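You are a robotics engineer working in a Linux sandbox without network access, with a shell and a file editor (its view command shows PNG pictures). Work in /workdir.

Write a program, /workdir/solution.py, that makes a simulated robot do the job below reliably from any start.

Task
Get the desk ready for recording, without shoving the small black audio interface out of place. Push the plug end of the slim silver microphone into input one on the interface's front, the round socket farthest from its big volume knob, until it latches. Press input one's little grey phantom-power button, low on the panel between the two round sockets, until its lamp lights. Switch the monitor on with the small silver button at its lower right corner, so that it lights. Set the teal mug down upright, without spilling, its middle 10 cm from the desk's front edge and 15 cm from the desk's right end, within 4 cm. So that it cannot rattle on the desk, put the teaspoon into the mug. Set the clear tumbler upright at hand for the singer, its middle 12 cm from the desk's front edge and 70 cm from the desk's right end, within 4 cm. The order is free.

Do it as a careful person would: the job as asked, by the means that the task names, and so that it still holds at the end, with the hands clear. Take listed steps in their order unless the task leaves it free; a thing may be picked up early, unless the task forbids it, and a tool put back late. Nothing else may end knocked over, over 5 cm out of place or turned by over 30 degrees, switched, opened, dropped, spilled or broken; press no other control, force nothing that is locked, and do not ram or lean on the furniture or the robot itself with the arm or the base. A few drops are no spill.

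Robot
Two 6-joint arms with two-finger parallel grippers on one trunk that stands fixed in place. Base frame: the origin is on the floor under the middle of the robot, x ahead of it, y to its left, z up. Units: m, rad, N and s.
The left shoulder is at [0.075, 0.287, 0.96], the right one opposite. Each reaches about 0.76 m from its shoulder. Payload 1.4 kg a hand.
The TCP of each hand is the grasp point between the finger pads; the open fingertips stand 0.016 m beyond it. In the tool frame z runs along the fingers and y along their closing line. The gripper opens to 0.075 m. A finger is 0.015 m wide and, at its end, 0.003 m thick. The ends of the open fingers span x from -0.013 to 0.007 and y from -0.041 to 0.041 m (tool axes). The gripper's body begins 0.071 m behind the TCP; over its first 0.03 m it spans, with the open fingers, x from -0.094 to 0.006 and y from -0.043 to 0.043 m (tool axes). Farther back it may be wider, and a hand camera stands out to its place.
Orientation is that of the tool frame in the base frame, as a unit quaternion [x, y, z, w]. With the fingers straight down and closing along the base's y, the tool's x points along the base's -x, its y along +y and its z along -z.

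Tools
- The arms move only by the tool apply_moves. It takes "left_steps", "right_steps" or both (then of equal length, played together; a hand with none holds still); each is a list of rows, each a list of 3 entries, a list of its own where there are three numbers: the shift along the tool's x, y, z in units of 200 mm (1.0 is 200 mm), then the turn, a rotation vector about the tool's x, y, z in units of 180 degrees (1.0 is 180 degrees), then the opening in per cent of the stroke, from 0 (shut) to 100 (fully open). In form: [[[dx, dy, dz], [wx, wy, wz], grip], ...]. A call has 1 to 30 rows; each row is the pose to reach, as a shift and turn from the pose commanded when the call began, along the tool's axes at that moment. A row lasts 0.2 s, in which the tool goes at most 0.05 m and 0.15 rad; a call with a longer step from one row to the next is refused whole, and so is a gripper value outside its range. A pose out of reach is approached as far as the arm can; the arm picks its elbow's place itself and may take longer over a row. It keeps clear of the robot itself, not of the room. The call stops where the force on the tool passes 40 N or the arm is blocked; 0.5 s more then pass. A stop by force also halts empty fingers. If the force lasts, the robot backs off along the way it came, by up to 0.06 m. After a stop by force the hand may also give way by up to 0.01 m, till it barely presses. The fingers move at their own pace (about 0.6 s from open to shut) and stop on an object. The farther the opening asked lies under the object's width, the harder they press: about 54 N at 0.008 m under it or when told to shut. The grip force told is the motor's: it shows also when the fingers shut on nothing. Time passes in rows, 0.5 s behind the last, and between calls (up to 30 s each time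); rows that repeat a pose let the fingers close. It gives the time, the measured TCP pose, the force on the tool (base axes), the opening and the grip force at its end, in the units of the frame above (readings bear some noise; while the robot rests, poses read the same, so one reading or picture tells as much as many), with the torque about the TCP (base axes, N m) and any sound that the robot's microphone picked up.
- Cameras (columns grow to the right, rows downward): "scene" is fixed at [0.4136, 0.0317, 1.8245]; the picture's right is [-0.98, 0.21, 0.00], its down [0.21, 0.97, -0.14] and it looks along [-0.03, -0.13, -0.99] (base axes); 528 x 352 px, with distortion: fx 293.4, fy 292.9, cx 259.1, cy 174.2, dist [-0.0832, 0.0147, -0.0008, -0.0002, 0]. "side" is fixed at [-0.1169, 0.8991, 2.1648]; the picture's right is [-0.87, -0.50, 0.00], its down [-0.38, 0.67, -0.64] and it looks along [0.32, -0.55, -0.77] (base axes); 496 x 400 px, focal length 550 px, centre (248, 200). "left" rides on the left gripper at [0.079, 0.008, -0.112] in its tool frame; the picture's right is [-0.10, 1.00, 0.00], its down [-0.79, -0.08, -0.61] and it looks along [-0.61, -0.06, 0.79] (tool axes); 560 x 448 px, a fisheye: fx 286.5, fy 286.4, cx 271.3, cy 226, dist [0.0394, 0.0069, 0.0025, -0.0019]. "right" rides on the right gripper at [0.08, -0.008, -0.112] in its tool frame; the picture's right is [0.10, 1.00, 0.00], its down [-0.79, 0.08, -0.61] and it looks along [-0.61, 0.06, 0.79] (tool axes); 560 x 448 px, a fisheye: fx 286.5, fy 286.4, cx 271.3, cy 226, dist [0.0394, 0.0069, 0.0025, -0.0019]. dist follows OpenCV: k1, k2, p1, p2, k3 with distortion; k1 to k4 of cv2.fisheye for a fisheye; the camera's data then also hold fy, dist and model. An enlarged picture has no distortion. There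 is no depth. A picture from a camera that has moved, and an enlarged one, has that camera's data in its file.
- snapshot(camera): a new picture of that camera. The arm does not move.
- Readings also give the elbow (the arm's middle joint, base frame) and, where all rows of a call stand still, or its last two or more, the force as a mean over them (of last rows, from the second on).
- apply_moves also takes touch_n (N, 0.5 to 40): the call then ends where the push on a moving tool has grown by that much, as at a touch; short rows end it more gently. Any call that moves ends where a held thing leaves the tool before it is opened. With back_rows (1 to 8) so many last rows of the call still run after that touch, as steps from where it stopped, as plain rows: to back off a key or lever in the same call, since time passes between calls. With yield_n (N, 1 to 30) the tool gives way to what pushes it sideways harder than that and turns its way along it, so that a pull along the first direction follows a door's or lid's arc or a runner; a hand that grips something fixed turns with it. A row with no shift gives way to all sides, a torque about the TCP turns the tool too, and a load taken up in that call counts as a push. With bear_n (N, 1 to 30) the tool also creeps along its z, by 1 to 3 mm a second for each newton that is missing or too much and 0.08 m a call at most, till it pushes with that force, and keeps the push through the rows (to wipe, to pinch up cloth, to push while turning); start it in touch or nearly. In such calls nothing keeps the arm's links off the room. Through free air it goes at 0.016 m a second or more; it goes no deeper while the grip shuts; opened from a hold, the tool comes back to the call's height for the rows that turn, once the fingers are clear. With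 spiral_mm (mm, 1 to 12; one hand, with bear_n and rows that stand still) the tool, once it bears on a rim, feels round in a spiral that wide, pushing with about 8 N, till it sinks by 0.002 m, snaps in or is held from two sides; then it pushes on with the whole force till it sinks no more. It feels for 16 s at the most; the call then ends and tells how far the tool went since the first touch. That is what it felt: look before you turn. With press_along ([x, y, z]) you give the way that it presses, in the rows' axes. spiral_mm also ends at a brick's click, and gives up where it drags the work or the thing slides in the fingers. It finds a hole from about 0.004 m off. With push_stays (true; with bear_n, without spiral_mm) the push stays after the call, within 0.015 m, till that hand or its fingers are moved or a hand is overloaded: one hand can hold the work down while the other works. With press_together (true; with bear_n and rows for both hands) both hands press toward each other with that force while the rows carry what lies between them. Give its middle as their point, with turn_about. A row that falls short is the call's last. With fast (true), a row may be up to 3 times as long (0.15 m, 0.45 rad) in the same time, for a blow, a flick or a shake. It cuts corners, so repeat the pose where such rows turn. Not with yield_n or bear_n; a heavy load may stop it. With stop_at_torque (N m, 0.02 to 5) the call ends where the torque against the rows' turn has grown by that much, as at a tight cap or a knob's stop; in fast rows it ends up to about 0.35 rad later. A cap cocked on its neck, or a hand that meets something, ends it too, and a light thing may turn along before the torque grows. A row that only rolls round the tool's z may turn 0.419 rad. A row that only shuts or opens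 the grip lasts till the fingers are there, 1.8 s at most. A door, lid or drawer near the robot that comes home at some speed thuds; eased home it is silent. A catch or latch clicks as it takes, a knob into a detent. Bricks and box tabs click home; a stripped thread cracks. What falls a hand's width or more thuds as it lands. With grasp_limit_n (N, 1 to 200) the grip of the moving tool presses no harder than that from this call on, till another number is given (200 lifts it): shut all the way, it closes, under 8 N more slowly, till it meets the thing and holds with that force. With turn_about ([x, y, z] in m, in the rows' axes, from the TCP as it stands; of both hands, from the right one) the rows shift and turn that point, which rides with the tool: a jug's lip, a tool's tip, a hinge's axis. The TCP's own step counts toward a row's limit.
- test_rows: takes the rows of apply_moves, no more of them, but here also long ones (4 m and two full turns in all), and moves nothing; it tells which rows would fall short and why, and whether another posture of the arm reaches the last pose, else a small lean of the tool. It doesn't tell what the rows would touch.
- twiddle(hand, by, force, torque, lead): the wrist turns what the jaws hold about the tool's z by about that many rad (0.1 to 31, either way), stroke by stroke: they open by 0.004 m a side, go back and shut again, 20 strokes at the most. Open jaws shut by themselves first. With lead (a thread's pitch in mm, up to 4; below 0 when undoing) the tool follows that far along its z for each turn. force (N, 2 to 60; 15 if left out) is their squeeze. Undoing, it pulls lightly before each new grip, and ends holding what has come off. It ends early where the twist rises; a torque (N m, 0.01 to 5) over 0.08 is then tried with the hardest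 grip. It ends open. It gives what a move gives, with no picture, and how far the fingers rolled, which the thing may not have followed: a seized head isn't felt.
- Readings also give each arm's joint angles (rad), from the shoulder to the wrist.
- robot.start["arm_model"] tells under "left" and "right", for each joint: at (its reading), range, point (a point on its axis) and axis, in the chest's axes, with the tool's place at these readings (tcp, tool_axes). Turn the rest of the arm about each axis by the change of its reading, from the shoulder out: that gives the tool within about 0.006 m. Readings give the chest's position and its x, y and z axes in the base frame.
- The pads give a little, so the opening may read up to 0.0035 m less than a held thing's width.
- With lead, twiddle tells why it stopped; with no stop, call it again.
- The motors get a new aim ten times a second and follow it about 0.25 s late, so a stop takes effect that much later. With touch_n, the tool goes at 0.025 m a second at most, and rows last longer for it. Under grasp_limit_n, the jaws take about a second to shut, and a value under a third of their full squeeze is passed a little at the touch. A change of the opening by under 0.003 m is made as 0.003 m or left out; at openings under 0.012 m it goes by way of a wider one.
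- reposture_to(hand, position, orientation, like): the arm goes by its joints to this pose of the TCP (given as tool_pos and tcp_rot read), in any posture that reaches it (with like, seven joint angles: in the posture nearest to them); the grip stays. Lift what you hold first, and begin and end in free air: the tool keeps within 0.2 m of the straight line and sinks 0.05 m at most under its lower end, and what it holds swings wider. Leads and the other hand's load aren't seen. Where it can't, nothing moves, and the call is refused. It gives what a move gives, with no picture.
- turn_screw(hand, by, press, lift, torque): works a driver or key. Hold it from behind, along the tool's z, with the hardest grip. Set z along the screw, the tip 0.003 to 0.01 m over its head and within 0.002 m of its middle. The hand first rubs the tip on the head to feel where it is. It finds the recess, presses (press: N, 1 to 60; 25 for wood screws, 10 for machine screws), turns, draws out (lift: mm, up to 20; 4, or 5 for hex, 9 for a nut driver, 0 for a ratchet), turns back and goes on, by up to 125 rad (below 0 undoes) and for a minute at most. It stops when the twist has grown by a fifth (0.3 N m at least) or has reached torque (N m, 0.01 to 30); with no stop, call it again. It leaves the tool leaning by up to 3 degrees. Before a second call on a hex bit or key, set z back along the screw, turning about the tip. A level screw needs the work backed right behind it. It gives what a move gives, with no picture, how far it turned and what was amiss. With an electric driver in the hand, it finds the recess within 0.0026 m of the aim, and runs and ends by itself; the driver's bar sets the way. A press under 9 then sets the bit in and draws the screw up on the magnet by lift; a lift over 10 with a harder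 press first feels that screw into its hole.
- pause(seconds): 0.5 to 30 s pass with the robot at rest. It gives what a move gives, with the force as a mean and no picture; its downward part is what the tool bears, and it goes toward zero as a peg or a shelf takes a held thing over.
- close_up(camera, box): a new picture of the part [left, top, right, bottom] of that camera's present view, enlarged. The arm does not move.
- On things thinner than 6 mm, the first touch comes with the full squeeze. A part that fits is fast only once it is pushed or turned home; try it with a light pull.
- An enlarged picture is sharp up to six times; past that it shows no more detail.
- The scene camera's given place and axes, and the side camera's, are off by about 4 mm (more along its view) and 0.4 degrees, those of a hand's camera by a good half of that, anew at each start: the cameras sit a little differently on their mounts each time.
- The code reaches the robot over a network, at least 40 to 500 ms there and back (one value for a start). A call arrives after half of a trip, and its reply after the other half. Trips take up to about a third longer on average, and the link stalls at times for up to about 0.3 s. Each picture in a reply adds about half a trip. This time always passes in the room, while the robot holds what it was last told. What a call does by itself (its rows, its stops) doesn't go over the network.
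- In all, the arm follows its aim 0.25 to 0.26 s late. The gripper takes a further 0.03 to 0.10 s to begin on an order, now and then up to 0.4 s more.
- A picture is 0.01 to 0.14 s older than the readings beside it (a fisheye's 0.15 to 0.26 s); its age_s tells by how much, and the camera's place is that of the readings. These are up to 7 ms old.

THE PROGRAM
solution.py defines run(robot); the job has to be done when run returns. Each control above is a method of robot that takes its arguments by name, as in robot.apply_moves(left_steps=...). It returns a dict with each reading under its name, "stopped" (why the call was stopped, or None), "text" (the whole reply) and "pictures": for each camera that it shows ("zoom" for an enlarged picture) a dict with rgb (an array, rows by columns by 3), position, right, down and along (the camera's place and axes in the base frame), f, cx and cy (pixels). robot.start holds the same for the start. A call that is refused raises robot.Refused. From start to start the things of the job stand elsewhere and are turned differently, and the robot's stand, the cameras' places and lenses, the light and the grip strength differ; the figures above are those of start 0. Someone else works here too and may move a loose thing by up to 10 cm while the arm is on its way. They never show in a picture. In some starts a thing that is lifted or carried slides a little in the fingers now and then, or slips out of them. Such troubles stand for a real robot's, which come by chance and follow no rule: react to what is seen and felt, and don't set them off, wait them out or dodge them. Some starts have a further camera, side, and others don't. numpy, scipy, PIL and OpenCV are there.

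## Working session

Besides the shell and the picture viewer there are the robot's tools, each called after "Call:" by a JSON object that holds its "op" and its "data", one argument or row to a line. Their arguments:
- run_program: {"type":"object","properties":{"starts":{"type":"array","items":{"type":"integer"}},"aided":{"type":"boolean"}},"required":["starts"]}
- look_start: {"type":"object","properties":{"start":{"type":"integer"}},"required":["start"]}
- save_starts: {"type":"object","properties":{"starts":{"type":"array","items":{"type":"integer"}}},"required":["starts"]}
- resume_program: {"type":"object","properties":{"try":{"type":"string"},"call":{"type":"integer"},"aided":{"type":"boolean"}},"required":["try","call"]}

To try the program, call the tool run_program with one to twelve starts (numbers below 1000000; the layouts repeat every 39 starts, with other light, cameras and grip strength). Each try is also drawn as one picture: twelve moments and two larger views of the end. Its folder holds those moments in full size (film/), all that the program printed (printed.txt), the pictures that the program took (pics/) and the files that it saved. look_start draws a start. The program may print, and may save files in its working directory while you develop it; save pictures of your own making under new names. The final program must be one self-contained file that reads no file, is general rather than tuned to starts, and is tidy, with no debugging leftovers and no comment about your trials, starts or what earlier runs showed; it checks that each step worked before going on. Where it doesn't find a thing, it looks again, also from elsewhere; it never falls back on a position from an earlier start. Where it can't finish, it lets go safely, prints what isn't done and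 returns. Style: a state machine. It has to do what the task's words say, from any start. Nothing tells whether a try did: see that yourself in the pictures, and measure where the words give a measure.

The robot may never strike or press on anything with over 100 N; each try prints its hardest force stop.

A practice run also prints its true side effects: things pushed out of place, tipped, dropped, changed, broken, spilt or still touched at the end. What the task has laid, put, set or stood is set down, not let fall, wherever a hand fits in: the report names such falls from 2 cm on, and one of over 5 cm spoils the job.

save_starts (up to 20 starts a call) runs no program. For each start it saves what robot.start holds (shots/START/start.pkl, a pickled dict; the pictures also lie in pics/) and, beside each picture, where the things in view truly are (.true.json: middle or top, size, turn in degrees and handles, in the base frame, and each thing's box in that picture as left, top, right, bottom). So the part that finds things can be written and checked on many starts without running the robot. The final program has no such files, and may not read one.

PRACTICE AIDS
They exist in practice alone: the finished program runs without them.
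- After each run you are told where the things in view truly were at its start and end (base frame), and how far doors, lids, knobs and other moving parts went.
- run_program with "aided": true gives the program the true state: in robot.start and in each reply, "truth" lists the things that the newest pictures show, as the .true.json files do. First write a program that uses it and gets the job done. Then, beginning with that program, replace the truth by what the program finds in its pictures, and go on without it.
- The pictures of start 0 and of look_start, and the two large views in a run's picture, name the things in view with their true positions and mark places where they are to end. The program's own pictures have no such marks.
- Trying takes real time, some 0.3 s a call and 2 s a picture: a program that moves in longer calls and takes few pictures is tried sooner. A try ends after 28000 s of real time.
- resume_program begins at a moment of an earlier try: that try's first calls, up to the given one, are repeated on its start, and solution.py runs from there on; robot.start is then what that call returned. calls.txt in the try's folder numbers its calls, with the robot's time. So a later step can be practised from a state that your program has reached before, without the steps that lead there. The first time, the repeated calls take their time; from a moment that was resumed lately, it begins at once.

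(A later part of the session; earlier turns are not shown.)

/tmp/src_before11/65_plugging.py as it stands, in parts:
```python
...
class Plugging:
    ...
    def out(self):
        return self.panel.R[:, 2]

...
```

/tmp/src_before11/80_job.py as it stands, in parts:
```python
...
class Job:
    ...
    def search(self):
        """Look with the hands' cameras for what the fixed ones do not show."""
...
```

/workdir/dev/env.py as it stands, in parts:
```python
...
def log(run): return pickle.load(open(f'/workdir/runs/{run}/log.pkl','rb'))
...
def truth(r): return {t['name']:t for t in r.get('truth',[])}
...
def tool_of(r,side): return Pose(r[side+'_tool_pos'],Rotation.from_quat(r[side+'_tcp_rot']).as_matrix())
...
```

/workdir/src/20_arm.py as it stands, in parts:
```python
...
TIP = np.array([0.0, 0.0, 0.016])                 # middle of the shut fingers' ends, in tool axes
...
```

```bash
cd /workdir; cat src/20_arm.py
```

```text
# ---------------------------------------------------------------- arms

JOINTS = [0, 1, 3, 4, 5, 6]
STIFFNESS = np.array([80.0, 80.0, 80.0, 10.0, 10.0, 10.0])       # N m / rad
FRICTION_LAG = np.array([3.0, 13.0, 8.0, 6.0, 6.0, 4.0]) * 1e-3  # rad a sliding joint trails by
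LEAST_BEND, STRETCHED_BEND = 0.58, 0.2            # of the elbow; near straight, its friction reads as a large force
LEEWAY_STEP, MOST_LEEWAY = 0.008, 0.024           # by which plans may cut into the margins kept for errors
STROKE = 0.075
ROW_TIME = 0.2
TRAVEL_HEIGHT = DESK_HEIGHT + 0.15                # over all that stands on the desk's front part
TIP = np.array([0.0, 0.0, 0.016])                 # middle of the shut fingers' ends, in tool axes

# Points on the outside of one finger (y from its inner face) and of the rest of the hand, in tool axes.
BLADE = np.array([[5, 3, 16], [-5, 3, 16], [5, 5, 3], [-16, 5, 3], [5, 8, -9], [-28, 8, -9], [5, 15, -33],
                  [-22, 15, -33], [-50, 10, -33], [5, 30, -65], [-30, 30, -65], [-70, 10, -50], [-94, 10, -65]]) / 1000
HOUSING = np.array([[x, side * y, z] for side in (-1, 1) for x, y, z in (
    (10, 43, -75), (-44, 43, -75), (-97, 43, -75), (10, 15, -75), (-97, 15, -75), (-98, 20, -120),
    (30, 8, -130), (55, 8, -130), (78, 20, -130), (90, 20, -115), (104, 20, -133),
    (-14, 20, -160), (-76, 20, -160), (-5, 40, -210), (-105, 40, -200), (-44, 62, -200))]) / 1000
BODY_MARGIN = np.interp(HOUSING[:, 2], (-0.2, -0.11, -0.075), (0.014, 0.017, 0.034))


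class Setback(Exception):
    """A step did not work out; the state machine decides what comes next."""


class NoWay(Setback):
    """No plan was found within the present margins."""


class OutOfSight(Setback):
    """A picture does not show what was sought in it."""

    def __init__(self, name):
        super().__init__(f"{name} is not in sight")


def hand_shape(opening):
    finger = BLADE + [0, opening / 2, 0]
    return np.vstack([finger, finger * [1, -1, 1], HOUSING])


class Chain:
    """Forward and inverse kinematics of one arm."""

    def __init__(self, model, chest):
        self.rest = np.array(model["at"])[JOINTS]
        self.low, self.high = np.array(model["range"])[JOINTS].T
        self.low[2] = max(self.low[2], LEAST_BEND)
        self.points = chest(np.array(model["point"])[JOINTS])
        self.axes = unit(np.array(model["axis"])[JOINTS]) @ chest.R.T
        self.tool = chest @ Pose(model["tcp"], squared_up(np.array(model["tool_axes"]).T))
        self.base = self.points[0]

    def links(self, q):
        """The tool's pose, and a point on and the direction of each joint's axis."""
        R, t, points, axes = np.eye(3), np.zeros(3), [], []
        for point, axis, angle in zip(self.points, self.axes, q - self.rest):
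            points.append(R @ point + t)
            axes.append(R @ axis)
            R = R @ turn(axis * angle)
            t = points[-1] - R @ point
        return Pose(t, R) @ self.tool, np.array(points), np.array(axes)

    def forward(self, q):
        return self.links(q)[0]

    def give(self, q, force, at):
        """How far the joints' aims must lead for the tool to push with force at a point."""
        _, points, axes = self.links(q)
        return np.cross(axes, at - points) @ force / STIFFNESS

    def nearest(self, pose, seed=None, margin=0.0, lever=0.2):
        """The joint angles that come nearest to a pose, and by how much they miss it; lever (m) weighs the turn."""
        if seed is None:
            swing = (bearing(pose.p - self.base) - bearing(self.tool.p - self.base)) * self.axes[0, 2]
            seed = np.array([self.rest[0] + swing, 0.6, 1.5, 0.5, 1.57, 0.0])
        low, high = self.low + margin, self.high - margin
        q = np.clip(seed, low, high)
        for _ in range(40):
            tool, points, axes = self.links(q)
            miss = np.r_[pose.p - tool.p, lever * turn_of(pose.R @ tool.R.T)]
            jac = np.vstack([np.cross(axes, tool.p - points).T, lever * axes.T])
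            for _ in range(2):
                step = np.linalg.solve(jac.T @ jac + 1e-5 * np.eye(6), jac.T @ miss)
                jac[:, ((q <= low) & (step < 0)) | ((q >= high) & (step > 0))] = 0
            if np.abs(step).max() < 2e-5:
                break
            q = np.clip(q + step * min(1.0, 0.4 / np.abs(step).max()), low, high)
        return q, np.linalg.norm(miss)

    def solve(self, pose, seed=None, margin=0.0):
        """Joint angles for a pose, or None where the arm cannot take it."""
        q, miss = self.nearest(pose, seed, margin)
        return q if miss < 0.001 else None


class Arm:
    """One arm. It keeps track of the commanded pose, which the soft joints trail."""

    def __init__(self, rig, side):
        self.rig, self.side = rig, side
        self.sign = 1.0 if side == "left" else -1.0
        start = rig.reply
        chest = Pose(start["chest position"], squared_up(np.array(start["chest axes"]).T))
        self.chain = Chain(start["arm_model"][side], chest)
        self.aim = self.pose
        self.opening = self.width
        self.sliding = np.zeros(6)          # the way each joint last slid
        self.free_lead = np.zeros(6)        # the joints' lead when the hand last hung free
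        self.way_in = np.zeros(6)           # how far each joint goes in a run-up
        self.pressing = False
        self.mount = self.pose.inverse() @ Picture(start["pictures"][side]).pose
        self.rest_pose = Pose([0.0, self.sign * 0.62, 1.0], tool_turn(self.sign * 120 * DEGREE, 0))

    def reading(self, name):
        return self.rig.reply[f"{self.side}_{name}"]

    @property
    def pose(self):
        return Pose(self.reading("tool_pos"), Rotation.from_quat(self.reading("tcp_rot")).as_matrix())

    @property
    def width(self):
        return float(self.reading("gripper_width"))

    @property
    def holds(self):
        """Whether the fingers were told to shut and have something between them."""
        return self.opening == 0 and self.width > 0.0009

    @property
    def joints(self):
        read = np.array(self.reading("joint angles"))[JOINTS]
        solved = self.chain.solve(self.pose, read)
        return read if solved is None or np.abs(solved - read).max() > 0.02 else solved

    def outward(self, point):
        """The direction from the shoulder to a point, as an angle."""
        return bearing(point - self.chain.base)

    def meets_body(self, pose, leeway):
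        """Whether the hand would come too near the shoulder, or the slab that bears both arms."""
        x, y, z = (pose(HOUSING) - self.chain.base).T
        shoulder = x ** 2 + y ** 2 + np.maximum(z - 0.06, 0) ** 2 < 0.08 ** 2
        beyond = np.array([x - 0.10 + leeway, self.sign * y - 0.13, z + 0.059])
        return bool(np.any(shoulder | (np.linalg.norm(np.maximum(beyond, 0), axis=0) < BODY_MARGIN)))

    def reaches(self, *poses, strictly=False):
        """Whether the arm can take all these poses with some room left in every joint."""
        q, leeway = None, min(self.rig.leeway, 0.0) if strictly else self.rig.leeway
        for pose in poses:
            q = None if self.meets_body(pose, leeway) else self.chain.solve(pose, q, margin=0.075 - 3 * leeway)
            if q is None:
                return False
        return True

    def solve(self, pose, seed=None):
        q = self.chain.solve(pose, self.joints if seed is None else seed)
        if q is None:
            q = self.chain.solve(pose)
        if q is None:
            raise Setback(f"the {self.side} arm cannot reach {np.round(pose.p, 2)}")
        return q

    def aimed_joints(self):
        return self.chain.nearest(self.aim, self.joints)[0]

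    def lead(self):
        """How far the joints' aims lie ahead of the joints."""
        return self.aimed_joints() - self.joints

    def hanging_lead(self):
        """The present lead, which must not come from touching something unawares."""
        lead = self.lead()
        if not self.pressing and np.any(np.abs(lead) > FRICTION_LAG + 0.045):
            raise Setback(f"the {self.side} hand has run into something")
        return lead

    def within_range(self, q):
        """The pose of the joint angles nearest to these that the arm can take."""
        return self.chain.forward(np.clip(q, self.chain.low + 0.003, self.chain.high - 0.003))

    def play(self, poses, **options):
        """Command one pose a row."""
        before = self.joints
        for first in range(0, len(poses), 30):
            chunk = poses[first:first + 30]
            back = self.aim.inverse()
            grip = float(np.clip(100 * self.opening / STROKE, 0, 100))
            rows = [[(step.p / 0.2).tolist(), (turn_of(step.R) / np.pi).tolist(), grip]
                    for step in (back @ pose for pose in chunk)]
            reply = self.rig.call("apply_moves", **{f"{self.side}_steps": rows}, **options)
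            short = re.search(r"out of reach.*?row (\d+)", reply["text"])
            self.aim = chunk[int(short[1]) - 1 if short else -1]
            if reply["stopped"]:
                for arm in self.rig.arms.values():
                    arm.aim, arm.pressing = arm.pose, False
            if short:
                self.rig.leeway = max(self.rig.leeway - LEEWAY_STEP, -LEEWAY_STEP)
            if reply["stopped"] or short:
                self.sliding = np.zeros(6)
                raise Setback(f"the {self.side} arm stopped early: {reply['stopped'] or 'out of reach'}")
        moved = self.joints - before
        self.sliding = np.where(np.abs(moved) > 0.003, np.sign(moved), self.sliding)

    def glide(self, *path, speed=0.15, spin=0.55, rest=0):
        """Straight lines from the commanded pose through these, easing in and out."""
        bend = min(self.joints[2], self.chain.nearest(path[-1], self.joints)[0][2])
        path, speed = [self.aim, *path], speed * np.clip(bend / LEAST_BEND, 0.4, 1.0) ** 2
        times = [max(d / speed, a / spin) for d, a in (u.gap(v) for u, v in zip(path, path[1:]))]
        clock = np.r_[0.0, np.cumsum(np.maximum(times, 1e-6))]
        ramp = 2 if clock[-1] > 3 * ROW_TIME else 0
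        pace = np.convolve(np.ones(int(np.ceil(clock[-1] / ROW_TIME))), np.ones(ramp + 1))
        poses = []
        for place in np.interp(np.cumsum(pace) / pace.sum() * clock[-1], clock, np.arange(len(path))):
            i = min(int(place), len(path) - 2)
            poses.append(path[i].toward(path[i + 1], place - i))
        self.play(poses + poses[-1:] * rest)

    def joint_path(self, start, end):
        count = int(np.abs(end - start).max() / 0.08) + 1
        return [self.within_range(start + (end - start) * (i + 1) / count) for i in range(count)]

    def aim_joints(self, q, **pace):
        self.glide(*self.joint_path(self.aimed_joints(), q), **pace)

    def column(self, q, rise):
        """Joint angles on the way straight up; the wrist gives where it cannot keep its turn."""
        start, way = self.chain.forward(q), [q]
        for height in np.linspace(0, rise, int(rise / 0.02) + 2)[1:]:
            way.append(self.chain.nearest(start.shifted(height * EZ), way[-1], margin=0.01, lever=0.04)[0])
        return way

    def travel(self, goal, load=np.zeros((0, 3)), speed=0.22):
        """Straight up, across above the things on the desk, and straight down; load is points in tool axes."""
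        shape = np.vstack([hand_shape(self.opening), load])
        ends = self.aimed_joints(), self.solve(goal, self.chain.nearest(goal)[0])
        rises = [TRAVEL_HEIGHT - self.chain.forward(q)(shape)[:, 2].min() for q in ends]
        for extra in np.arange(0, 0.13, 0.03):
            up, down = (self.column(q, max(rise + extra, 0)) for q, rise in zip(ends, rises))
            across = self.joint_path(up[-1], down[-1])
            if all(pose(shape)[:, 2].min() > TRAVEL_HEIGHT - 0.01 and not self.meets_body(pose, self.rig.leeway)
                   for pose in across):
                break
        if rises[0] + extra > 0:
            self.glide(*map(self.chain.forward, up), speed=min(speed, 0.15))
        self.glide(*across, speed=speed)
        self.glide(*map(self.chain.forward, down[::-1]), speed=min(speed, 0.15), rest=1)

    def follow(self, path, **pace):
        """Take the hand itself along a path: the present lead, which bears any load, is kept."""
        q, lead, aims = self.joints, self.hanging_lead(), []
        for pose in path:
            q = self.solve(pose, q)
            aims.append(self.within_range(q + lead))
        self.glide(*aims, **pace)

    def step_to(self, pose, speed=0.05, lead=None):
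        """A short, exact move: the lead is kept, but for the friction of the joints that turn round."""
        q = self.joints
        target = self.solve(pose, q)
        way = np.where(np.abs(target - q) > 0.002, np.sign(target - q), self.sliding)
        lead = (self.hanging_lead() if lead is None else lead) + (way - self.sliding) * FRICTION_LAG
        self.glide(self.within_range(q + lead), self.within_range(target + lead), speed=speed, spin=0.4, rest=1)
        self.sliding = way

    def run_up(self, pose):
        """Come to a pose with all joints sliding, so that friction errs alike each time."""
        aim = self.solve(pose) + self.free_lead
        self.glide(self.within_range(aim - self.way_in), speed=0.06, rest=1)
        self.play([self.within_range(aim - self.way_in * max(1 - row / 7, 0)) for row in range(1, 9)])
        self.sliding = np.sign(self.way_in)

    def miss(self, pose, point, way):
        """How far a point of the tool lies from its place at a pose, sideways to a direction."""
        off = self.pose(point) - pose(point)
        return off - way * (off @ way)

    def line_up(self, pose, way, point, tolerance):
        """Run up to a pose in free air, from which the hand is to go on along a way, till a point of it is in line."""
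        q = self.solve(pose)
        onward = self.solve(pose.shifted(0.01 * way), q) - q
        self.way_in = np.where(onward < 0, -1, 1) * np.maximum(np.abs(onward), 0.012 + 2 * FRICTION_LAG)
        self.free_lead = self.hanging_lead()
        for gain in (1.0, 0.7, 0.6, 0.5, 0.5, 0.5):
            self.run_up(pose)
            self.free_lead += gain * (self.hanging_lead() - self.free_lead)
            note("  line", (self.pose(point) - pose(point)) * 1e3)
            if np.linalg.norm(self.miss(pose, point, way)) < tolerance:
                break

    def poise(self):
        """Note the lead that the hand needs while it touches nothing."""
        self.free_lead = self.lead()

    def lean(self, force, at, pose=None, speed=0.04):
        """Aim the joints past a pose, or past where they are, so that the tool pushes with force at a point."""
        q = self.joints if pose is None else self.solve(pose)
        self.pressing = bool(np.any(force))
        self.aim_joints(q + self.free_lead + self.chain.give(self.joints, force, at), speed=speed, spin=0.25, rest=2)

    def relax(self):
        self.lean(np.zeros(3), self.pose.p)

    def draw_back(self, pose, speed=0.05):
        """Stop pushing, after a run-up, and go straight to a pose in free air."""
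        self.pressing, self.sliding = False, np.sign(self.way_in)
        self.step_to(pose, speed, self.free_lead)

    def touch_down(self, depth, step=0.003):
        """Sink until the hand stays behind its command, as it does on something solid."""
        start, height = self.aim, self.pose.p[2]
        self.poise()
        for sunk in np.arange(step, depth + step, step):
            self.glide(start.shifted(-sunk * EZ), speed=0.03, rest=1)
            if self.pose.p[2] - (height - sunk) > 0.004:
                return
        raise Setback(f"the {self.side} hand felt nothing under it")

    @contextmanager
    def stretched(self):
        """Let the elbow go nearly straight for a while."""
        self.chain.low[2] = STRETCHED_BEND
        try:
            yield
        finally:
            self.chain.low[2] = LEAST_BEND

    def grip(self, opening, **options):
        self.opening = opening
        self.play([self.aim] * 2, **options)

    def park(self):
        """Wait beside the desk, out of the cameras' way, with the commanded pose known anew."""
        if self.aim.gap(self.rest_pose)[0] > 0.001:
            self.opening = max(self.opening, 0.02)
            self.travel(self.rest_pose)
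            self.settle_at(self.rest_pose)

    def settle_at(self, pose):
        orientation = Rotation.from_matrix(pose.R).as_quat()
        self.rig.call("reposture_to", hand=self.side, position=pose.p.tolist(), orientation=orientation.tolist())
        self.aim = pose


class Rig:
    """The robot: its last readings, what it has heard, both arms and the cameras."""

    def __init__(self, robot):
        self.robot, self.reply, self.heard, self.leeway = robot, robot.start, "", 0.0
        self.scene_error = np.zeros(3)      # of the scene camera's stated place, as the hands find it
        self.left, self.right = Arm(self, "left"), Arm(self, "right")
        self.arms = {"left": self.left, "right": self.right}

    def call(self, name, **arguments):
        try:
            reply = getattr(self.robot, name)(**arguments)
        except self.robot.Refused as refusal:
            raise Setback(f"{name} was refused: {refusal}") from None
        if "left_tool_pos" in reply:
            self.reply = reply
        self.heard += f"{reply.get('heard', '')} "
        return reply

    def lens(self, camera):
        """A camera as it stands now, for working out where things will show."""
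        lens = Picture(self.robot.start["pictures"][camera])
        if camera in self.arms:
            lens.pose = self.arms[camera].pose @ self.arms[camera].mount
        elif camera == "scene":
            lens.pose = lens.pose.shifted(self.scene_error)
        return lens

    def _picture(self, camera, data):
        return Picture(data, self.lens(camera).pose.p)

    def snapshot(self, camera):
        return self._picture(camera, self.call("snapshot", camera=camera)["pictures"][camera])

    def close_up(self, camera, points, radius=0.0):
        """An enlarged picture that takes in these points and so much room around them."""
        lens = self.lens(camera)
        around = np.vstack([lens.pose.R.T[:2], -lens.pose.R.T[:2]]) * radius
        pixels = lens.pixel(np.reshape(points, (-1, 1, 3)) + around).reshape(-1, 2)
        low, high = np.maximum(pixels.min(0), 0), np.minimum(pixels.max(0), lens.size)
        if np.any(high - low < 8):
            raise Setback(f"the {camera} camera does not cover {np.round(np.mean(np.atleast_2d(points), 0), 2)}")
        box = [int(v) for v in np.r_[np.floor(low), np.ceil(high)]]
        return self._picture(camera, self.call("close_up", camera=camera, box=box)["pictures"]["zoom"])
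```

```bash
cd /workdir; cat > /tmp/t43.py <<'E'
import re,glob,collections,sys,numpy as np
rows=[]
for d in sorted(glob.glob(f'/workdir/runs/{sys.argv[1]}_*')):
    for l in open(d+'/notes.txt'):
        m=re.search(r'trial (\w) (\d) (\d) (\S+) (.*) \[(.*)\]',l)
        if m and m[1]=='P':
            x,y=map(float,m[6].split()); rows.append((int(d.split('start')[1]),int(m[2]),m[5].count('c'),x,y,m[5]))
for s in sorted({r[0] for r in rows}):
    print('start',s)
    for st in range(4):
        rr=[r for r in rows if r[0]==s and r[1]==st]
        print('  ',st,' '.join(f"{'*'*(r[2]-1) if r[2] else '0'}({r[3]:.1f},{r[4]:.1f})" for r in rr))
R=np.array([r[:5] for r in rows])
for lo,hi in((-9,0),(0,0.7),(0.7,1.4),(1.4,2.1),(2.1,9)):
    m=(R[:,4]>=lo)&(R[:,4]<hi); print('y',lo,hi,m.sum(),(R[m,2]!=1).mean().round(2))
for lo,hi in((-9,-1.3),(-1.3,-0.8),(-0.8,-0.3),(-0.3,9)):
    m=(R[:,3]>=lo)&(R[:,3]<hi); print('x',lo,hi,m.sum(),(R[m,2]!=1).mean().round(2))
E
python3 /tmp/t43.py 054; cat runs/054_start0/printed.txt | tail -5; ls runs/054_start0; grep -n "k3\|k4" runs/054_start0/notes.txt | head -2
```

```text
start 0
   0 ***(-3.3,-0.4) (-0.4,0.5) *(-0.4,0.1) (-1.5,0.3) (0.5,2.0) (-1.2,-0.2) *(-0.7,0.7) (0.7,1.7) (0.1,1.3) (-1.4,-1.2) (-0.1,0.7) (-0.2,1.1)
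   1 (0.4,1.9) (0.6,1.4) *(-0.1,0.9) (-0.2,1.7) (-0.2,1.9) (-0.7,1.7) (-0.7,1.3) *(-0.4,1.1) (-0.9,0.6) (-1.2,1.3) (-0.0,2.6) (-1.1,1.5)
   2 (-0.6,1.8) (-0.2,1.7) (-1.1,0.4) (-0.4,1.7) (-0.1,1.3) (-0.5,1.4) (-0.5,1.8) *(-1.8,0.8) (-1.4,0.8) (-0.6,2.0) (-0.2,2.7) *(-1.1,1.1)
   3 (-0.5,1.6) (-1.2,0.2) (-0.6,0.8) (-1.1,0.6) (-0.1,1.1) (-0.4,2.0) (-1.0,-0.1) (-0.8,1.5) (-2.1,-0.4) (-0.3,2.6) *(-1.6,0.8) (-1.4,1.0)
start 4
   0 *(-2.0,0.3) *(-1.1,0.8) (0.0,1.4) *(-0.3,0.8) *(-0.7,-0.2) (0.1,0.0) (-0.1,1.6) (-0.1,1.4) (-1.2,0.7) (-1.8,0.8) *(-0.9,1.2) (-0.1,1.3)
   1 (1.0,2.1) (-0.7,2.2) *(-1.5,0.8) (-0.5,2.0) (-0.5,2.0) (-0.7,2.4) (-0.1,2.4) (0.6,1.4) (-1.2,0.9) (-1.4,0.7) (-0.4,2.7) *(-0.6,1.6)
   2 *(-0.2,1.1) *(0.2,1.5) (-0.0,1.8) *(-1.2,0.3) (-0.9,1.2) (-0.8,1.8) *(-0.9,1.7) (-2.8,0.6) (-0.6,1.7) (-1.5,-0.2) (-1.2,0.7) (-1.6,1.9)
   3 *(-0.6,1.5) (-0.1,2.6) (-1.0,2.7) (-1.8,-0.1) (-0.9,1.4) (-0.4,1.6) (-0.8,1.4) (-0.5,0.9) *(-1.4,1.6) (-2.3,0.3) (-0.7,1.8) (-1.6,1.8)
start 6
   0 (-0.6,0.9) (0.3,1.1) (-1.0,-0.3) *(-0.2,-0.1) (-0.6,0.1) (-1.6,-0.7) (-0.5,0.2) *(-1.5,-0.0) *(-1.2,-0.8) (-0.6,0.7) *(-0.3,1.4) *(0.0,1.5)
   1 (-0.9,1.1) (-0.8,0.0) *(-1.3,0.6) *(-0.2,1.3) (-1.2,0.6) *(-0.5,1.5) (-0.7,0.7) (-0.5,0.3) (0.1,2.7) (-1.2,0.4) (0.2,1.9) (-1.0,0.2)
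   2 ***(-3.7,-0.3) (-1.1,1.3) (-1.4,2.4) (-0.6,1.2) *(-1.0,0.9) (-1.0,0.9) (0.7,2.1) (-0.7,3.8) (-1.2,0.3) (-1.6,1.7) (-1.3,1.8) (-0.0,1.1)
   3 (0.1,1.0) (-0.9,0.8) (-0.8,-0.3) *(-1.9,1.4) (-0.5,2.4) (-1.6,0.6) (0.0,1.9) *(-0.8,1.4) (-0.3,2.2) (-0.8,1.2) (-2.1,-1.1) (-0.8,0.3)
start 24
   0 (-0.3,0.6) (-0.1,0.2) (-0.0,1.0) *(-0.4,0.5) (-0.6,0.5) (-0.9,-0.5) *(-0.8,0.7) (-0.3,0.7) *(-0.7,-0.1) (-0.1,0.7) (-0.4,0.5) *(-0.9,-0.5)
   1 (-0.6,0.4) (-0.3,2.5) (-1.3,1.1) (-0.5,0.8) (-1.0,0.7) (-0.7,1.1) (-1.0,0.0) (-0.4,1.0) *(-0.4,1.1) (-1.4,0.2) (-0.6,0.1) *(-0.6,1.0)
   2 (-0.8,1.3) (-0.7,2.4) (-0.3,0.9) *(-0.8,1.4) (-0.9,1.4) (-0.2,1.2) (-2.0,-0.3) (-0.9,0.6) (0.2,2.3) (-1.2,0.9) *(-1.4,1.3) (-1.2,0.6)
   3 **(-4.0,4.7) (-1.1,2.0) (-1.1,2.0) (-2.0,0.5) (-0.9,1.1) (-0.9,0.8) (-1.4,0.6) (-1.7,0.4) *(-1.7,0.5) (-0.5,1.0) (-0.4,2.3) (-1.2,2.4)
start 27
   0 (-0.0,2.0) *(-2.2,-0.3) (-1.1,1.0) **(-1.3,-0.4) *(-0.6,0.6) (-0.9,0.8) *(-0.6,0.5) *(-0.2,2.2) *(-0.2,0.6) (-0.6,1.6) (-0.4,2.6) (-1.9,0.5)
   1 (-0.6,0.8) (-0.5,2.4) (-0.4,2.3) *(-0.3,0.9) (-1.4,1.3) (-1.6,2.7) (-1.6,2.3) *(-1.2,1.0) (-1.1,2.5) (-0.7,2.3) (-0.7,1.3) (-1.8,0.7)
   2 (-1.2,0.9) (-0.1,1.7) (-0.1,3.1) (-1.9,0.6) (-0.3,3.7) (-2.0,1.4) (-1.5,1.0) (-0.7,1.0) (-0.1,2.6) (-0.7,2.5) *(-1.7,1.3) *(-3.2,1.6)
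   3 (0.7,2.5) *(-1.1,1.1) (-0.3,2.3) (-0.6,1.6) (-0.9,2.0) (-1.3,0.8) (-0.5,2.9) (-0.8,2.1) (-2.2,0.4) (-0.8,1.4) (-0.8,1.8) (-1.2,1.8)
start 36
   0 0(0.1,1.1) (-0.3,1.9) *(-1.0,1.3) (0.0,0.6) (-0.2,2.5) *(-1.5,-0.8) (0.6,1.2) (-0.7,2.3) (0.8,4.0) (1.0,1.6) *(-1.0,1.0) (-1.9,0.6)
   1 *(0.2,1.7) (-0.7,0.8) (-0.1,0.9) (0.1,2.3) *(0.1,1.0) (-1.9,0.3) (0.8,2.2) (-1.4,0.4) (-0.8,1.4) (0.4,2.7) (-0.8,1.0) (-0.4,0.5)
   2 (-0.8,1.5) (-0.2,2.0) (-0.1,1.4) (1.1,3.5) (0.4,3.2) *(-0.7,2.0) (-0.7,1.5) (-0.7,1.3) (-0.6,1.3) (-1.3,1.0) (0.9,2.7) (-0.4,1.8)
   3 (0.0,2.4) (-0.3,2.0) (0.1,2.4) (-4.4,-1.1) (-0.3,1.3) (-0.6,1.9) (-2.0,0.5) (0.0,2.7) *(-1.1,2.2) (-0.4,1.5) (-0.2,1.4) (-2.1,1.4)
y -9 0 23 0.43
y 0 0.7 55 0.18
y 0.7 1.4 88 0.28
y 1.4 2.1 71 0.2
y 2.1 9 51 0.06
x -9 -1.3 55 0.29
x -1.3 -0.8 66 0.23
x -0.8 -0.3 87 0.22
x -0.3 9 80 0.15
calls.txt
film
film.png
log.pkl
notes.txt
pics
printed.txt
solution.py
22:#49 t86 trial P 0 1 - -2.6cccc k4.0 28.5 [-3.3 -0.4]
29:#62 t111 trial P 1 1 - -2.0c k3.9 28.7 [0.4 1.9]
```

```bash
cd /workdir; cat > /tmp/t44.py <<'E'
exec(open('/workdir/dev/env.py').read())
import os
for d in sorted(glob.glob('/workdir/runs/05[34]_*')):
    run=os.path.basename(d); L=log(run); first=None; last=None; out=[]
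    for i,(n,k,r) in enumerate(L):
        T=truth(r)
        if 'audio interface' in T:
            g=T['audio interface']; c=np.array(g['centre'])
            if first is None: first=c; out.append(f"c0={c} yaw{g['yaw']} tilt{g['tilt']}")
            v=np.r_[(c-first)*1e3,g['yaw'],g['tilt']]
            if last is None or np.abs(v-last).max()>1.5: out.append(f"#{i}:({v[0]:.0f},{v[1]:.0f},{v[2]:.0f}|{v[3]:.0f},{v[4]:.0f})"); last=v
    print(run,' '.join(out),f"end ({v[0]:.0f},{v[1]:.0f},{v[2]:.0f}|{v[3]:.0f},{v[4]:.0f})")
print([t for t in L[0][2]['truth']][:30] if 0 else sorted({t['name'] for n,k,r in L for t in r.get('truth',[])}))
E
python3 /tmp/t44.py; cat src/65_plugging.py
```

```text
053_start1 c0=[ 0.559 -0.111  0.761] yaw-79.0 tilt82 #0:(0,0,0|-79,82) #34:(-3,1,1|-79,86) #35:(-5,2,2|-79,90) #60:(-5,-1,-10|-80,90) end (-5,0,-10|-81,90)
053_start17 c0=[ 0.605 -0.107  0.761] yaw-84.0 tilt81 #0:(0,0,0|-84,81) #34:(-2,2,1|-84,85) #35:(-5,3,2|-85,90) #54:(-5,0,-10|-85,90) end (-4,1,-10|-86,90)
053_start26 c0=[ 0.605 -0.107  0.761] yaw-84.0 tilt81 #0:(0,0,0|-84,81) #35:(-2,1,1|-84,85) #36:(-5,3,2|-85,90) #60:(-5,2,-1|-84,90) #78:(-2,5,-10|-87,90) #79:(-23,9,-10|-86,90) #81:(-45,11,-10|-86,90) #84:(-41,7,-10|-86,90) #85:(-68,34,-4|-95,85) #86:(-78,38,-10|-97,90) end (-78,38,-10|-97,90)
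053_start3 c0=[ 0.555 -0.057  0.761] yaw-84.0 tilt81 #0:(0,0,0|-84,81) #35:(-2,2,1|-84,86) #36:(-5,3,2|-85,90) #145:(-4,1,2|-85,90) #242:(-2,-1,1|-85,90) #243:(-3,-3,-10|-86,90) end (-3,-3,-10|-87,90)
053_start5 c0=[ 0.559 -0.061  0.761] yaw-79.0 tilt82 #0:(0,0,0|-79,82) #34:(-5,2,2|-79,90) #108:(-3,-2,-10|-80,90) end (-3,-2,-10|-80,90)
053_start6 c0=[ 0.605 -0.057  0.761] yaw-84.0 tilt81 #0:(0,0,0|-84,81) #33:(-5,4,2|-85,90) #63:(-5,2,-2|-84,90) #77:(-3,3,-10|-87,90) end (-2,4,-10|-87,90)
054_start0 c0=[ 0.555 -0.057  0.761] yaw-84.0 tilt81 #0:(0,0,0|-84,81) #35:(-3,2,1|-84,86) #36:(-5,3,2|-85,90) #48:(-6,2,-10|-86,90) end (-6,2,-10|-86,90)
054_start24 c0=[ 0.605 -0.057  0.761] yaw-84.0 tilt81 #0:(0,0,0|-84,81) #36:(-4,3,2|-84,89) #70:(-5,2,-2|-85,90) #79:(-3,3,-10|-87,90) end (-3,4,-10|-87,90)
054_start27 c0=[ 0.555 -0.057  0.761] yaw-84.0 tilt81 #0:(0,0,0|-84,81) #36:(-1,1,1|-84,84) #37:(-5,3,2|-85,90) #88:(-9,3,-9|-88,90) #96:(-10,5,-9|-88,90) end (-10,4,-9|-89,90)
054_start36 c0=[ 0.559 -0.061  0.761] yaw-79.0 tilt82 #0:(0,0,0|-79,82) #33:(-2,0,1|-79,85) #34:(-5,2,2|-79,90) #61:(-6,-1,-10|-80,90) end (-6,0,-10|-81,90)
054_start4 c0=[ 0.555 -0.057  0.761] yaw-84.0 tilt81 #0:(0,0,0|-84,81) #36:(-1,1,1|-84,84) #37:(-5,3,2|-85,90) #131:(-4,1,2|-85,90) #138:(-4,-1,-10|-85,90) end (-4,-1,-10|-85,90)
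054_start6 c0=[ 0.605 -0.057  0.761] yaw-84.0 tilt81 #0:(0,0,0|-84,81) #33:(-4,3,2|-84,88) #34:(-5,4,2|-85,90) #66:(-5,2,-10|-86,90) end (-5,2,-10|-86,90)
['audio interface', 'condenser microphone', 'delete key', 'desk front', 'headphone cord', 'headphone plug', 'headphone volume knob', 'headphones', 'input one gain knob', 'input one phantom power button', 'input one release tab', 'input two gain knob', 'input two phantom power button', 'input two release tab', 'interface usb cable', 'keypad zero key', 'louder key', 'main volume knob', 'memory card', 'monitor mix knob', 'monitor power button', 'mug', 'mute key', 'pause key', 'portable hard drive', 'quieter key', 'return key', 'right ctrl key', 'right shift key', 'right speaker power switch', 'sleep key', 'teaspoon', 'tumbler', 'usb stick', 'wooden speaker stand']


# ---------------------------------------------------------------- the microphone and the interface

MIC_OPENING, CLOSE_OPENING = 0.045, 0.032
PLUG_GRIP = Pose([0.022, 0, 0.009], tool_turn(0, 35 * DEGREE))     # the tool's pose in the lying microphone's axes
BEST_ROLL, ROLL_PLAY = 0.2, 0.33                                   # of its slot; else the fingers hide the panel
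RIM, ENTERED, SEATED = -0.0025, -0.0045, -0.0122                   # gaps of the plug's end on its way home
AIMS = np.array([(-0.5, 0), (0, 0.2), (-1, 0), (-0.5, 0.6), (-0.5, -0.6), (-1.6, 0)]) / 1000        # up, left
LID_FORCE = 9.0
MOST_SINK = 0.068                                                  # of the command under the hand on the lid


def bear_on_lid(arm, panel, force=LID_FORCE):
    """Press down, and a little to the left, away from the lead that props up the interface's other end.

    Where the robot stops the arm, it presses anew and more lightly.
    """
    way, joints = -EZ - 0.13 * panel.R[:, 0], arm.joints
    sink = (arm.chain.forward(joints).p - arm.chain.forward(joints + arm.chain.give(joints, way, arm.pose(TIP))).p)[2]
    for share in (1.0, 0.78, 0.6):
        with suppress(Setback):
            note("bear", share * min(force, MOST_SINK / sink), bearing(arm.pose.R[:, 2]) / DEGREE)
            arm.lean(share * min(force, MOST_SINK / sink) * way, arm.pose(TIP))
            return
    raise Setback("the hand cannot bear on the interface's lid")


def steady_interface(rig, desk):
    """Press on the lid with the right hand, so that the interface cannot slide.

    The hand comes from as far to the side as the arm reaches, which leaves the other hand most room.
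    """
    arm, panel = rig.right, desk.panel()
    spot = panel([0.036, 0.0215, -0.056])
    turns = (tool_turn(*np.radians([yaw, 70 - 0.3 * yaw, 38])) for yaw in range(80, 35, -5))
    poses = (Pose(spot - R @ TIP, R) for R in turns)
    pose = next((pose for pose in poses if arm.reaches(pose.shifted([0.008, 0.008, 0.045]), pose)), None)
    if pose is None:
        raise NoWay("the interface is out of reach")
    arm.opening = 0.0
    arm.travel(pose.shifted(0.045 * EZ))
    arm.glide(pose.shifted(0.03 * EZ), speed=0.03, rest=2)
    arm.touch_down(0.056, 0.004)
    note("touch", (arm.pose(TIP) - spot) * 1e3)
    for force in (3, LID_FORCE):
        bear_on_lid(arm, panel, force)
    note("hold", (arm.pose(TIP) - spot) * 1e3, tr("box"))
    if arm.pose(TIP)[2] < spot[2] - 0.025:
        raise Setback("the fingers are not on the interface's lid")


def can_grip_microphone(desk, arm, mic, tool):
    hand = mic @ tool
    return (desk.hand_room(hand, MIC_OPENING, (MIC,)) > 0.008
            and arm.reaches(*(hand.shifted(rise * EZ) for rise in (0, 0.03, 0.065))))


def ready_to_plug(desk, arm, mic):
    """Whether the arm can take the microphone from this pose straight to the socket."""
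    before = plug_pose(desk.panel(), 0.03)
    way = [mic.shifted(0.015 * EZ).toward(Pose(before.p, turn(EZ * bearing(before.R[:, 0]))), share)
           for share in np.linspace(0, 1, 10)]
    return (abs(wrap(bearing(mic.R[:, 0]) - bearing(before.R[:, 0]))) < 0.8
            and can_grip_microphone(desk, arm, mic, PLUG_GRIP) and arm.reaches(*(pose @ PLUG_GRIP for pose in way))
            and all(desk.room(MIC, pose) > 0.006 and desk.hand_room(pose @ PLUG_GRIP, 0.02, (MIC,)) > 0.006 for pose in way))


def plan_shifting(rig, desk):
    """An arm, a grip and a way that lay the microphone where it is ready to be plugged in; or None."""
    mic = desk.place(MIC)
    spots = [desk.corner @ Pose([x, y, MIC.level], np.eye(3))
             for x in np.arange(0.085, 0.15, 0.01) for y in np.arange(0.56, 0.72, 0.02)]
    spots = [spot for spot in sorted(spots, key=lambda spot: flat_distance(spot.p, mic.p))
             if desk.room(MIC, spot) > 0.015 and ready_to_plug(desk, rig.left, spot.shifted(-0.01 * EX))]
    for arm, pitch, along, yaw in product((rig.left, rig.right), (10, 0, 20, 32), (0.02, 0.035, 0.0), (0.0, np.pi)):
        tool = Pose([along, 0, 0.0105], tool_turn(yaw, pitch * DEGREE))
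        if can_grip_microphone(desk, arm, mic.shifted(-0.006 * EX), tool):
            for spot in spots:
                way = can_grip_microphone(desk, arm, spot, tool) and low_way(desk, arm, MIC, tool.inverse(), mic, spot)
                if way:
                    return arm, tool, spot, way
    return None


def leant(tool, lean):
    """A grip swung about the microphone's axis, and shallower, so that the lower finger clears the desk."""
    return rolled(lean) @ tool.shifted(0.008 * abs(lean) * EZ)


def reach_for_microphone(rig, desk, arm, tool):
    """Bring the open hand just over it. Gives its pose as seen from there; its roll is noted."""
    arm.opening = MIC_OPENING
    arm.travel((desk.places[MIC] @ tool).shifted(0.065 * EZ))
    seen = look_from_hand(rig, desk, arm, MIC)
    desk.mic_roll = roll_of(seen)
    note("mic", (seen.p - desk.places[MIC].p) * 1e3, np.degrees(turn_of(seen.R)))
    return seen


def pick_microphone(rig, arm, seen, tool):
    """Grip it and lift it a little. Gives the hand's pose at the grip, and the microphone's in the tool's axes."""
    arm.step_to((Pose(seen.p, turn(EZ * bearing(seen.R[:, 0]))) @ tool).shifted(0.025 * EZ))
    seen = look_at(rig, arm.side, MIC, seen, 0.012)
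    goal = Pose(seen.p, turn(EZ * bearing(seen.R[:, 0]))) @ tool
    arm.opening = CLOSE_OPENING
    for rise in (0.012, 0.0):
        arm.step_to(goal.shifted(rise * EZ))
    note("grip", goal.inverse()(arm.pose.p) * 1e3, np.degrees(turn_of(seen.R)))
    hand = arm.pose
    arm.grip(0.0, grasp_limit_n=200)
    arm.glide(arm.aim.shifted(0.022 * EZ), speed=0.05, rest=1)
    return hand, hand.inverse() @ seen


def shift_microphone(rig, desk, plan):
    """Lay it on the planned spot; the hand leans one way to take it and the other to lay it, to roll its slot up."""
    arm, tool, spot, way = plan
    seen = reach_for_microphone(rig, desk, arm, tool)
    lean = float(np.clip(wrap(desk.mic_roll - BEST_ROLL) / 2, -0.28, 0.28))
    hand, grip = pick_microphone(rig, arm, seen, leant(tool, lean))
    try:
        look_in_hand(rig, arm, MIC, grip)
        end = spot.shifted(desk.offset) @ leant(tool, -lean)
        arm.follow([*(pose.shifted(desk.offset) for pose in way), end.shifted(0.02 * EZ)], speed=0.08, rest=1)
        hand, desk.places[MIC], desk.mic_roll = end, spot, desk.mic_roll - 2 * lean
    finally:
        if arm.holds:
            lay_down(arm, hand, CLOSE_OPENING)


def slot_is_up(desk):
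    return abs(desk.mic_roll - BEST_ROLL) < ROLL_PLAY


def plug_pose(panel, gap, aside=(0.0, 0.0)):
    """The microphone's pose with its plug's end so far before socket one, and its slot toward the latch."""
    return panel @ Pose([-aside[1], aside[0], gap], np.c_[EY, -EX, EZ]) @ MIC.END.inverse()


class Plugging:
    """Guides the held microphone into socket one; both are seen in the same pictures."""

    def __init__(self, rig, arm, panel, grip):
        self.rig, self.arm, self.panel, self.grip = rig, arm, panel, grip

    @property
    def plug(self):
        return self.arm.pose @ self.grip @ MIC.END

    @property
    def out(self):
        return self.panel.R[:, 2]

    def hand(self, gap, aside=(0.0, 0.0)):
        return plug_pose(self.panel, gap, aside) @ self.grip.inverse()

    @property
    def gap(self):
        """Between the plug's end and the panel."""
        return self.panel.inverse()(self.plug.p)[2]

    def measure(self, reach=15, spread=0.07, play=0.03):
        """Look anew at the panel and the microphone. Gives the gap."""
        points = np.vstack([self.panel([[0.095, 0, 0], [-0.02, 0.02, 0]]), self.plug([0, 0, 0.11])])
        picture = self.rig.close_up(self.arm.side, points, reach / 1200)
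        self.panel = PANEL.find(picture, self.panel, reach, spread, play)
        pose, share = MIC.held(picture, self.arm.pose @ self.grip)
        if share < MIC.least_held_share:
            raise Setback("the microphone has slipped in the hand")
        self.grip = self.arm.pose.inverse() @ pose
        note("plug", self.panel.inverse()(self.plug.p) * 1e3, np.degrees(turn_of(plug_pose(self.panel, 0).R.T @ pose.R)).round(0), share, tr("box"))
        return self.gap

    def approach(self):
        self.arm.follow([self.hand(0.032, (0.006, 0.022))], speed=0.08, rest=2)
        self.measure(30, 0.15, 0.15)
        self.arm.step_to(self.hand(0.02))
        self.measure()
        self.arm.line_up(self.hand(0.004), -self.out, self.grip(MIC.END.p), 0.002)
        self.measure()

    def enter(self):
        """Run up to places around the socket's middle until the plug sinks in under a light push."""
        drift = np.zeros(3)
        for aside in np.tile(AIMS, (3, 1)):
            goal = self.hand(RIM - 0.0005, aside)
            self.arm.run_up(goal.shifted(-drift))
            miss = self.arm.miss(goal, self.grip(MIC.END.p), self.out)
            drift += 0.4 * miss
            note("  aim", aside * 1e3, self.panel.inverse()(self.plug.p) * 1e3)
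            if np.linalg.norm(miss) < 0.0015:
                self.arm.lean(-3 * self.out, self.plug.p)
                if self.measure(20, 0.1, 0.08) < ENTERED:
                    return
                self.arm.draw_back(self.hand(0.004))
        raise Setback("the plug does not find the socket")

    def push(self, force):
        """Push along the socket's axis, turning the microphone into line about its plug's end."""
        if not self.rig.right.pressing:
            bear_on_lid(self.rig.right, self.panel)
        lined_up = Pose(self.plug.p, (plug_pose(self.panel, 0) @ MIC.END).R) @ (self.grip @ MIC.END).inverse()
        self.arm.lean(-force * self.out, self.plug.p, lined_up)

    def latch(self):
        """Push harder and harder till it snaps home, unless the interface gives way.

        A jolt that stops the arms only ends that push.
        """
        start = self.panel.p
        for force in (4, 5, 6, 7, 8, 9, 10, 12):
            with suppress(Setback):
                self.push(force)
            note("push", force)
            if "snap" in self.rig.heard or not SEATED < self.measure(20, 0.1, 0.08) < ENTERED:
                break
            note("slid", (start - self.panel.p) @ self.out * 1e3)
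            if (start - self.panel.p) @ self.out > 0.014:
                break
        self.arm.relax()
        if "snap" not in self.rig.heard:
            self.push(-3)
            home = self.measure() < SEATED
            self.arm.relax()
            if not home:
                raise Setback("the plug has not latched")

    def back_out(self):
        if self.arm.pressing:
            self.arm.relax()
        if self.gap < 0.01:
            self.arm.draw_back(self.arm.pose.shifted((0.025 - self.gap) * self.out), speed=0.03)


def plug_microphone(rig, desk):
    arm = rig.left
    seen = reach_for_microphone(rig, desk, arm, PLUG_GRIP)
    if not slot_is_up(desk):
        raise Setback("the microphone has rolled")
    hand, grip = pick_microphone(rig, arm, seen, PLUG_GRIP)
    plugging, rig.heard = Plugging(rig, arm, desk.panel(), grip), ""
    try:
        plugging.grip = look_in_hand(rig, arm, MIC, grip)
        plugging.approach()
        plugging.enter()
        plugging.latch()
    except Setback:
        if "snap" not in rig.heard:
            if arm.holds:
                plugging.back_out()
                arm.follow([hand.shifted(0.02 * EZ)], speed=0.08, rest=1)
                lay_down(arm, hand, CLOSE_OPENING)
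            raise
    desk.places[MIC] = plug_pose(desk.panel(), SEATED)
    arm.grip(CLOSE_OPENING)
    arm.glide(arm.aim.shifted(0.035 * EZ + 0.005 * plugging.out), speed=0.05, rest=1)
    note("pic", rig.close_up(arm.side, plugging.panel([0.03, 0, 0.02]), 0.07), tr("mic"), tr("box"))
```

```bash
cd /workdir; cat > /tmp/t45.py <<'E'
exec(open('/workdir/dev/env.py').read())
import os,re
for pat in sys.argv[1:]:
  for d in sorted(glob.glob(f'/workdir/runs/{pat}_*')):
    run=os.path.basename(d)
    if not os.path.exists(d+'/notes.txt'): continue
    holds=[int(re.match(r'#(\d+)',l).group(1)) for l in open(d+'/notes.txt') if re.search(r' hold \[',l)]
    if not holds: continue
    L=log(run); i0=holds[0]; 
    while 'right_tool_pos' not in L[i0][2]: i0-=1
    p0=tool_of(L[i0][2],'right')(TIP); t0=L[i0][2]['time']; last=p0; out=[]; n=0
    for i in range(i0+1,min(len(L),i0+90)):
        nm,k,r=L[i]
        if 'right_tool_pos' not in r: continue
        p=tool_of(r,'right')(TIP)
        if p[2]-p0[2]>0.01: break
        h=r.get('heard','') or ''
        s='c'*h.count('click')+'S'*h.count('snap')+'T'*h.count('thud')
        if np.linalg.norm(p-last)>0.0012: s+='({:.0f},{:.0f},{:.0f})'.format(*(p-p0)*1e3); last=p
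        if s: out.append(f"{r['time']-t0:.0f}s:{s}")
    print(run,' '.join(out))
E
python3 /tmp/t45.py 037 041 046 050 053 054
```

```text
037_start45 18s:c 35s:(-1,1,-0) 64s:S 78s:(-2,2,-0) 83s:(-1,7,5)
037_start46 17s:(-0,2,-0) 30s:cc 41s:(-1,3,-1) 70s:(-1,4,-1) 113s:S(-2,5,-0) 132s:(-2,12,3)
037_start47 11s:(-1,1,-0) 27s:c 29s:(-2,2,-0) 57s:(-3,3,-1) 77s:S 91s:(-4,4,-1) 96s:(-4,9,3)
037_start49 16s:(-0,1,0) 22s:c 44s:(-1,2,0) 67s:S(-0,3,0) 70s:(-2,3,-0) 84s:(-1,10,3)
037_start51 27s:(-0,1,-0) 40s:c 73s:(-1,2,-1) 82s:S 101s:(-3,9,3)
037_start52 9s:(-1,1,-0) 22s:c 30s:(-2,2,-0) 59s:(-3,3,-0) 81s:(-3,4,-1) 83s:(-4,3,-1) 86s:(-5,1,-5) 89s:S 104s:(-5,-0,-5) 111s:(-4,7,-1)
041_start53 8s:(-1,1,-0) 40s:(-2,2,-0) 116s:(-2,4,-1) 123s:(-1,9,4)
041_start54 12s:(-1,1,0) 21s:c 43s:(-2,2,-0) 84s:(-3,2,0)
041_start55 21s:(-1,1,-0) 37s:c 62s:(-4,-2,-6) 101s:S 109s:(-4,-3,-6) 120s:(-5,3,-3)
041_start56 6s:(-1,1,-0) 16s:(-2,2,-0) 28s:c 36s:(-3,2,-1) 59s:(-3,3,-1) 92s:S(-5,4,-0) 111s:(-6,9,4)
041_start59 16s:(-1,1,-0) 22s:c 35s:(-2,2,-0) 52s:(-3,2,-1) 85s:S 99s:(-4,3,-1) 104s:(-5,11,4)
041_start60 18s:(-1,1,-0) 32s:(-2,2,-0) 36s:c 70s:(-3,3,-0) 78s:(-6,-2,-7) 114s:S 133s:(-5,1,-5)
041_start61 24s:(-1,1,-0)
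041_start62 8s:(-1,1,-0) 29s:(-2,2,-0) 38s:c 62s:(-2,3,-0) 104s:S(-3,4,-0) 124s:(-3,9,5)
041_start63 41s:cc 92s:(-3,-2,-6) 95s:S 97s:(-4,-2,-6) 116s:(-5,0,-3)
041_start64 6s:(-1,1,-0) 21s:c 26s:(-1,3,-0) 52s:(-2,4,-0) 102s:(-3,5,-1)
046_start65 16s:(-1,1,0) 25s:c 38s:(-2,2,-0) 78s:(-2,3,-0) 90s:S 110s:(-4,9,4)
046_start66 13s:(-1,1,-0) 29s:(-2,2,-0) 46s:cc 56s:(-2,3,-0) 98s:(-3,4,-1) 107s:S 127s:(-2,10,3)
046_start67 30s:cc 85s:(-1,1,-0) 102s:S 123s:(-1,6,4)
046_start68 23s:(-1,1,-0) 25s:c 79s:(-2,2,-0) 84s:S 103s:(-3,8,3)
046_start69 19s:(-0,1,-0) 28s:c 38s:(-1,2,-0) 73s:(-2,3,-1) 104s:S 118s:(-3,4,-1) 123s:(-3,9,5)
046_start70 12s:(-1,1,-0) 33s:(-2,2,-0) 40s:c 62s:(-3,2,-0) 86s:S 104s:(-5,7,5)
046_start71 8s:(-1,1,-0) 19s:(-2,2,-0) 25s:c 32s:(-3,3,-1) 55s:(-4,3,-1) 72s:S(-4,5,-0) 75s:(-5,4,-1) 89s:(-5,9,3)
046_start89 21s:(-1,1,-0) 27s:c 63s:(-1,2,-0) 97s:S 112s:(-2,3,-1) 119s:(-1,8,7)
046_start92 18s:(-0,1,-0) 23s:c 24s:c 60s:(-1,2,-1) 87s:S 106s:(-1,7,3)
050_start128 20s:(-1,1,0) 25s:c 38s:(-2,2,-1) 44s:(-5,-1,-7) 104s:S(-3,-1,-6) 122s:(-3,2,-2)
050_start135 21s:(-1,1,-0) 30s:c 44s:(-2,2,-1) 81s:(-2,3,-0) 83s:S 103s:(-2,8,2)
050_start139 37s:(0,1,0) 51s:c 66s:(-0,2,-0) 78s:(-4,-0,-6) 107s:S 127s:(-2,4,-2)
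050_start175 22s:(-0,1,-0) 24s:c 65s:(-0,3,-0) 134s:(-3,1,-5) 137s:(-2,0,-6)
050_start72 6s:(-1,1,-0) 29s:(-2,2,-0) 36s:c 37s:c 69s:(-3,3,-0) 116s:(-4,4,-1) 125s:S 144s:(-6,9,2)
050_start73 16s:(-1,1,-0) 33s:(-2,2,-1) 75s:(-3,3,-1) 107s:(-4,9,3)
050_start74 14s:(-1,1,-0) 21s:c 35s:(-2,2,-1) 74s:(-2,3,-0) 78s:S 98s:(-3,8,2)
050_start75 6s:(-1,1,-0) 26s:(-2,2,-1) 49s:c(-3,3,-0) 88s:(-4,4,-1) 116s:S 137s:(-7,9,3)
050_start76 24s:(-1,1,-0) 27s:cc 50s:(-1,2,-1) 79s:(-4,-0,-6) 81s:S 99s:(-4,4,-3)
050_start77 9s:(-1,1,-0) 25s:(-1,2,-1) 27s:c 44s:(-2,3,-1) 73s:(-3,4,-1) 128s:(-3,5,-1) 138s:(-4,1,-6)
050_start78 16s:(-1,1,-0) 18s:cc 56s:(-1,2,-0) 81s:S 83s:(-2,3,-0) 99s:(-1,7,2)
050_start87 26s:(-0,1,-0) 29s:c 88s:(-1,2,-1) 105s:S 108s:(-2,2,-2) 123s:(-1,6,1)
053_start1 31s:(-1,1,-0) 35s:cc 45s:(-1,-1,-5) 65s:c 82s:c 100s:cc 118s:c 139s:c
053_start17 24s:cc(-1,1,-0) 32s:(-2,-2,-5) 45s:c 74s:cc 98s:c 117s:c
053_start26 11s:(-1,1,-0) 26s:c 28s:(-2,2,-0) 44s:(-3,2,-2) 62s:c 80s:cccc(-5,1,-5) 84s:(-6,1,-5) 93s:(-3,2,-3) 95s:(-3,-2,-5) 106s:(-2,4,-2)
053_start3 15s:(-1,1,-0) 18s:c 47s:(-1,2,-1) 55s:c 86s:c 89s:(-2,3,-1) 109s:c 130s:c
053_start5 16s:(-1,1,-0) 22s:c 38s:(-2,2,-0) 44s:c 59s:cc 61s:(-2,3,-1) 80s:c 96s:c 112s:(-3,4,-1) 120s:ccc(-4,1,-5)
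053_start6 18s:(-1,1,-0) 23s:cc 25s:c 46s:cc 50s:(-1,2,-1) 53s:(-2,1,-2) 78s:ccc(-3,-1,-5) 110s:c 128s:c 153s:c
054_start0 27s:cccc(-3,-2,-5) 52s:c 64s:c 86s:c 101s:c 122s:c 138s:c 156s:c 171s:cc
054_start24 23s:c(-1,1,-0) 40s:c 49s:(-2,2,-0) 53s:c 65s:(-3,1,-2) 81s:ccc(-4,-1,-6) 103s:c 120s:c 132s:c 150s:c 169s:c
054_start27 22s:(-0,1,-0) 28s:c 46s:(-1,2,-0) 50s:c 61s:c 80s:c 81s:(-1,3,-0) 87s:(-3,0,-5) 100s:cc 122s:c 133s:c 146s:cc
054_start36 22s:(-1,1,-0) 46s:(-3,-2,-6) 78s:cc 96s:c 122s:c 139s:c 155s:c
054_start4 8s:(-1,1,-0) 37s:cc 43s:(-1,2,-0) 60s:c 86s:cc 96s:(-1,4,-1) 118s:cc 142s:cc 166s:c 171s:(-2,4,-1) 183s:cc
054_start6 17s:(-1,1,-0) 30s:c 43s:c 46s:(-1,2,-0) 62s:cccc(-3,-2,-5) 80s:c 94s:c 107s:c 119s:c 148s:c
```

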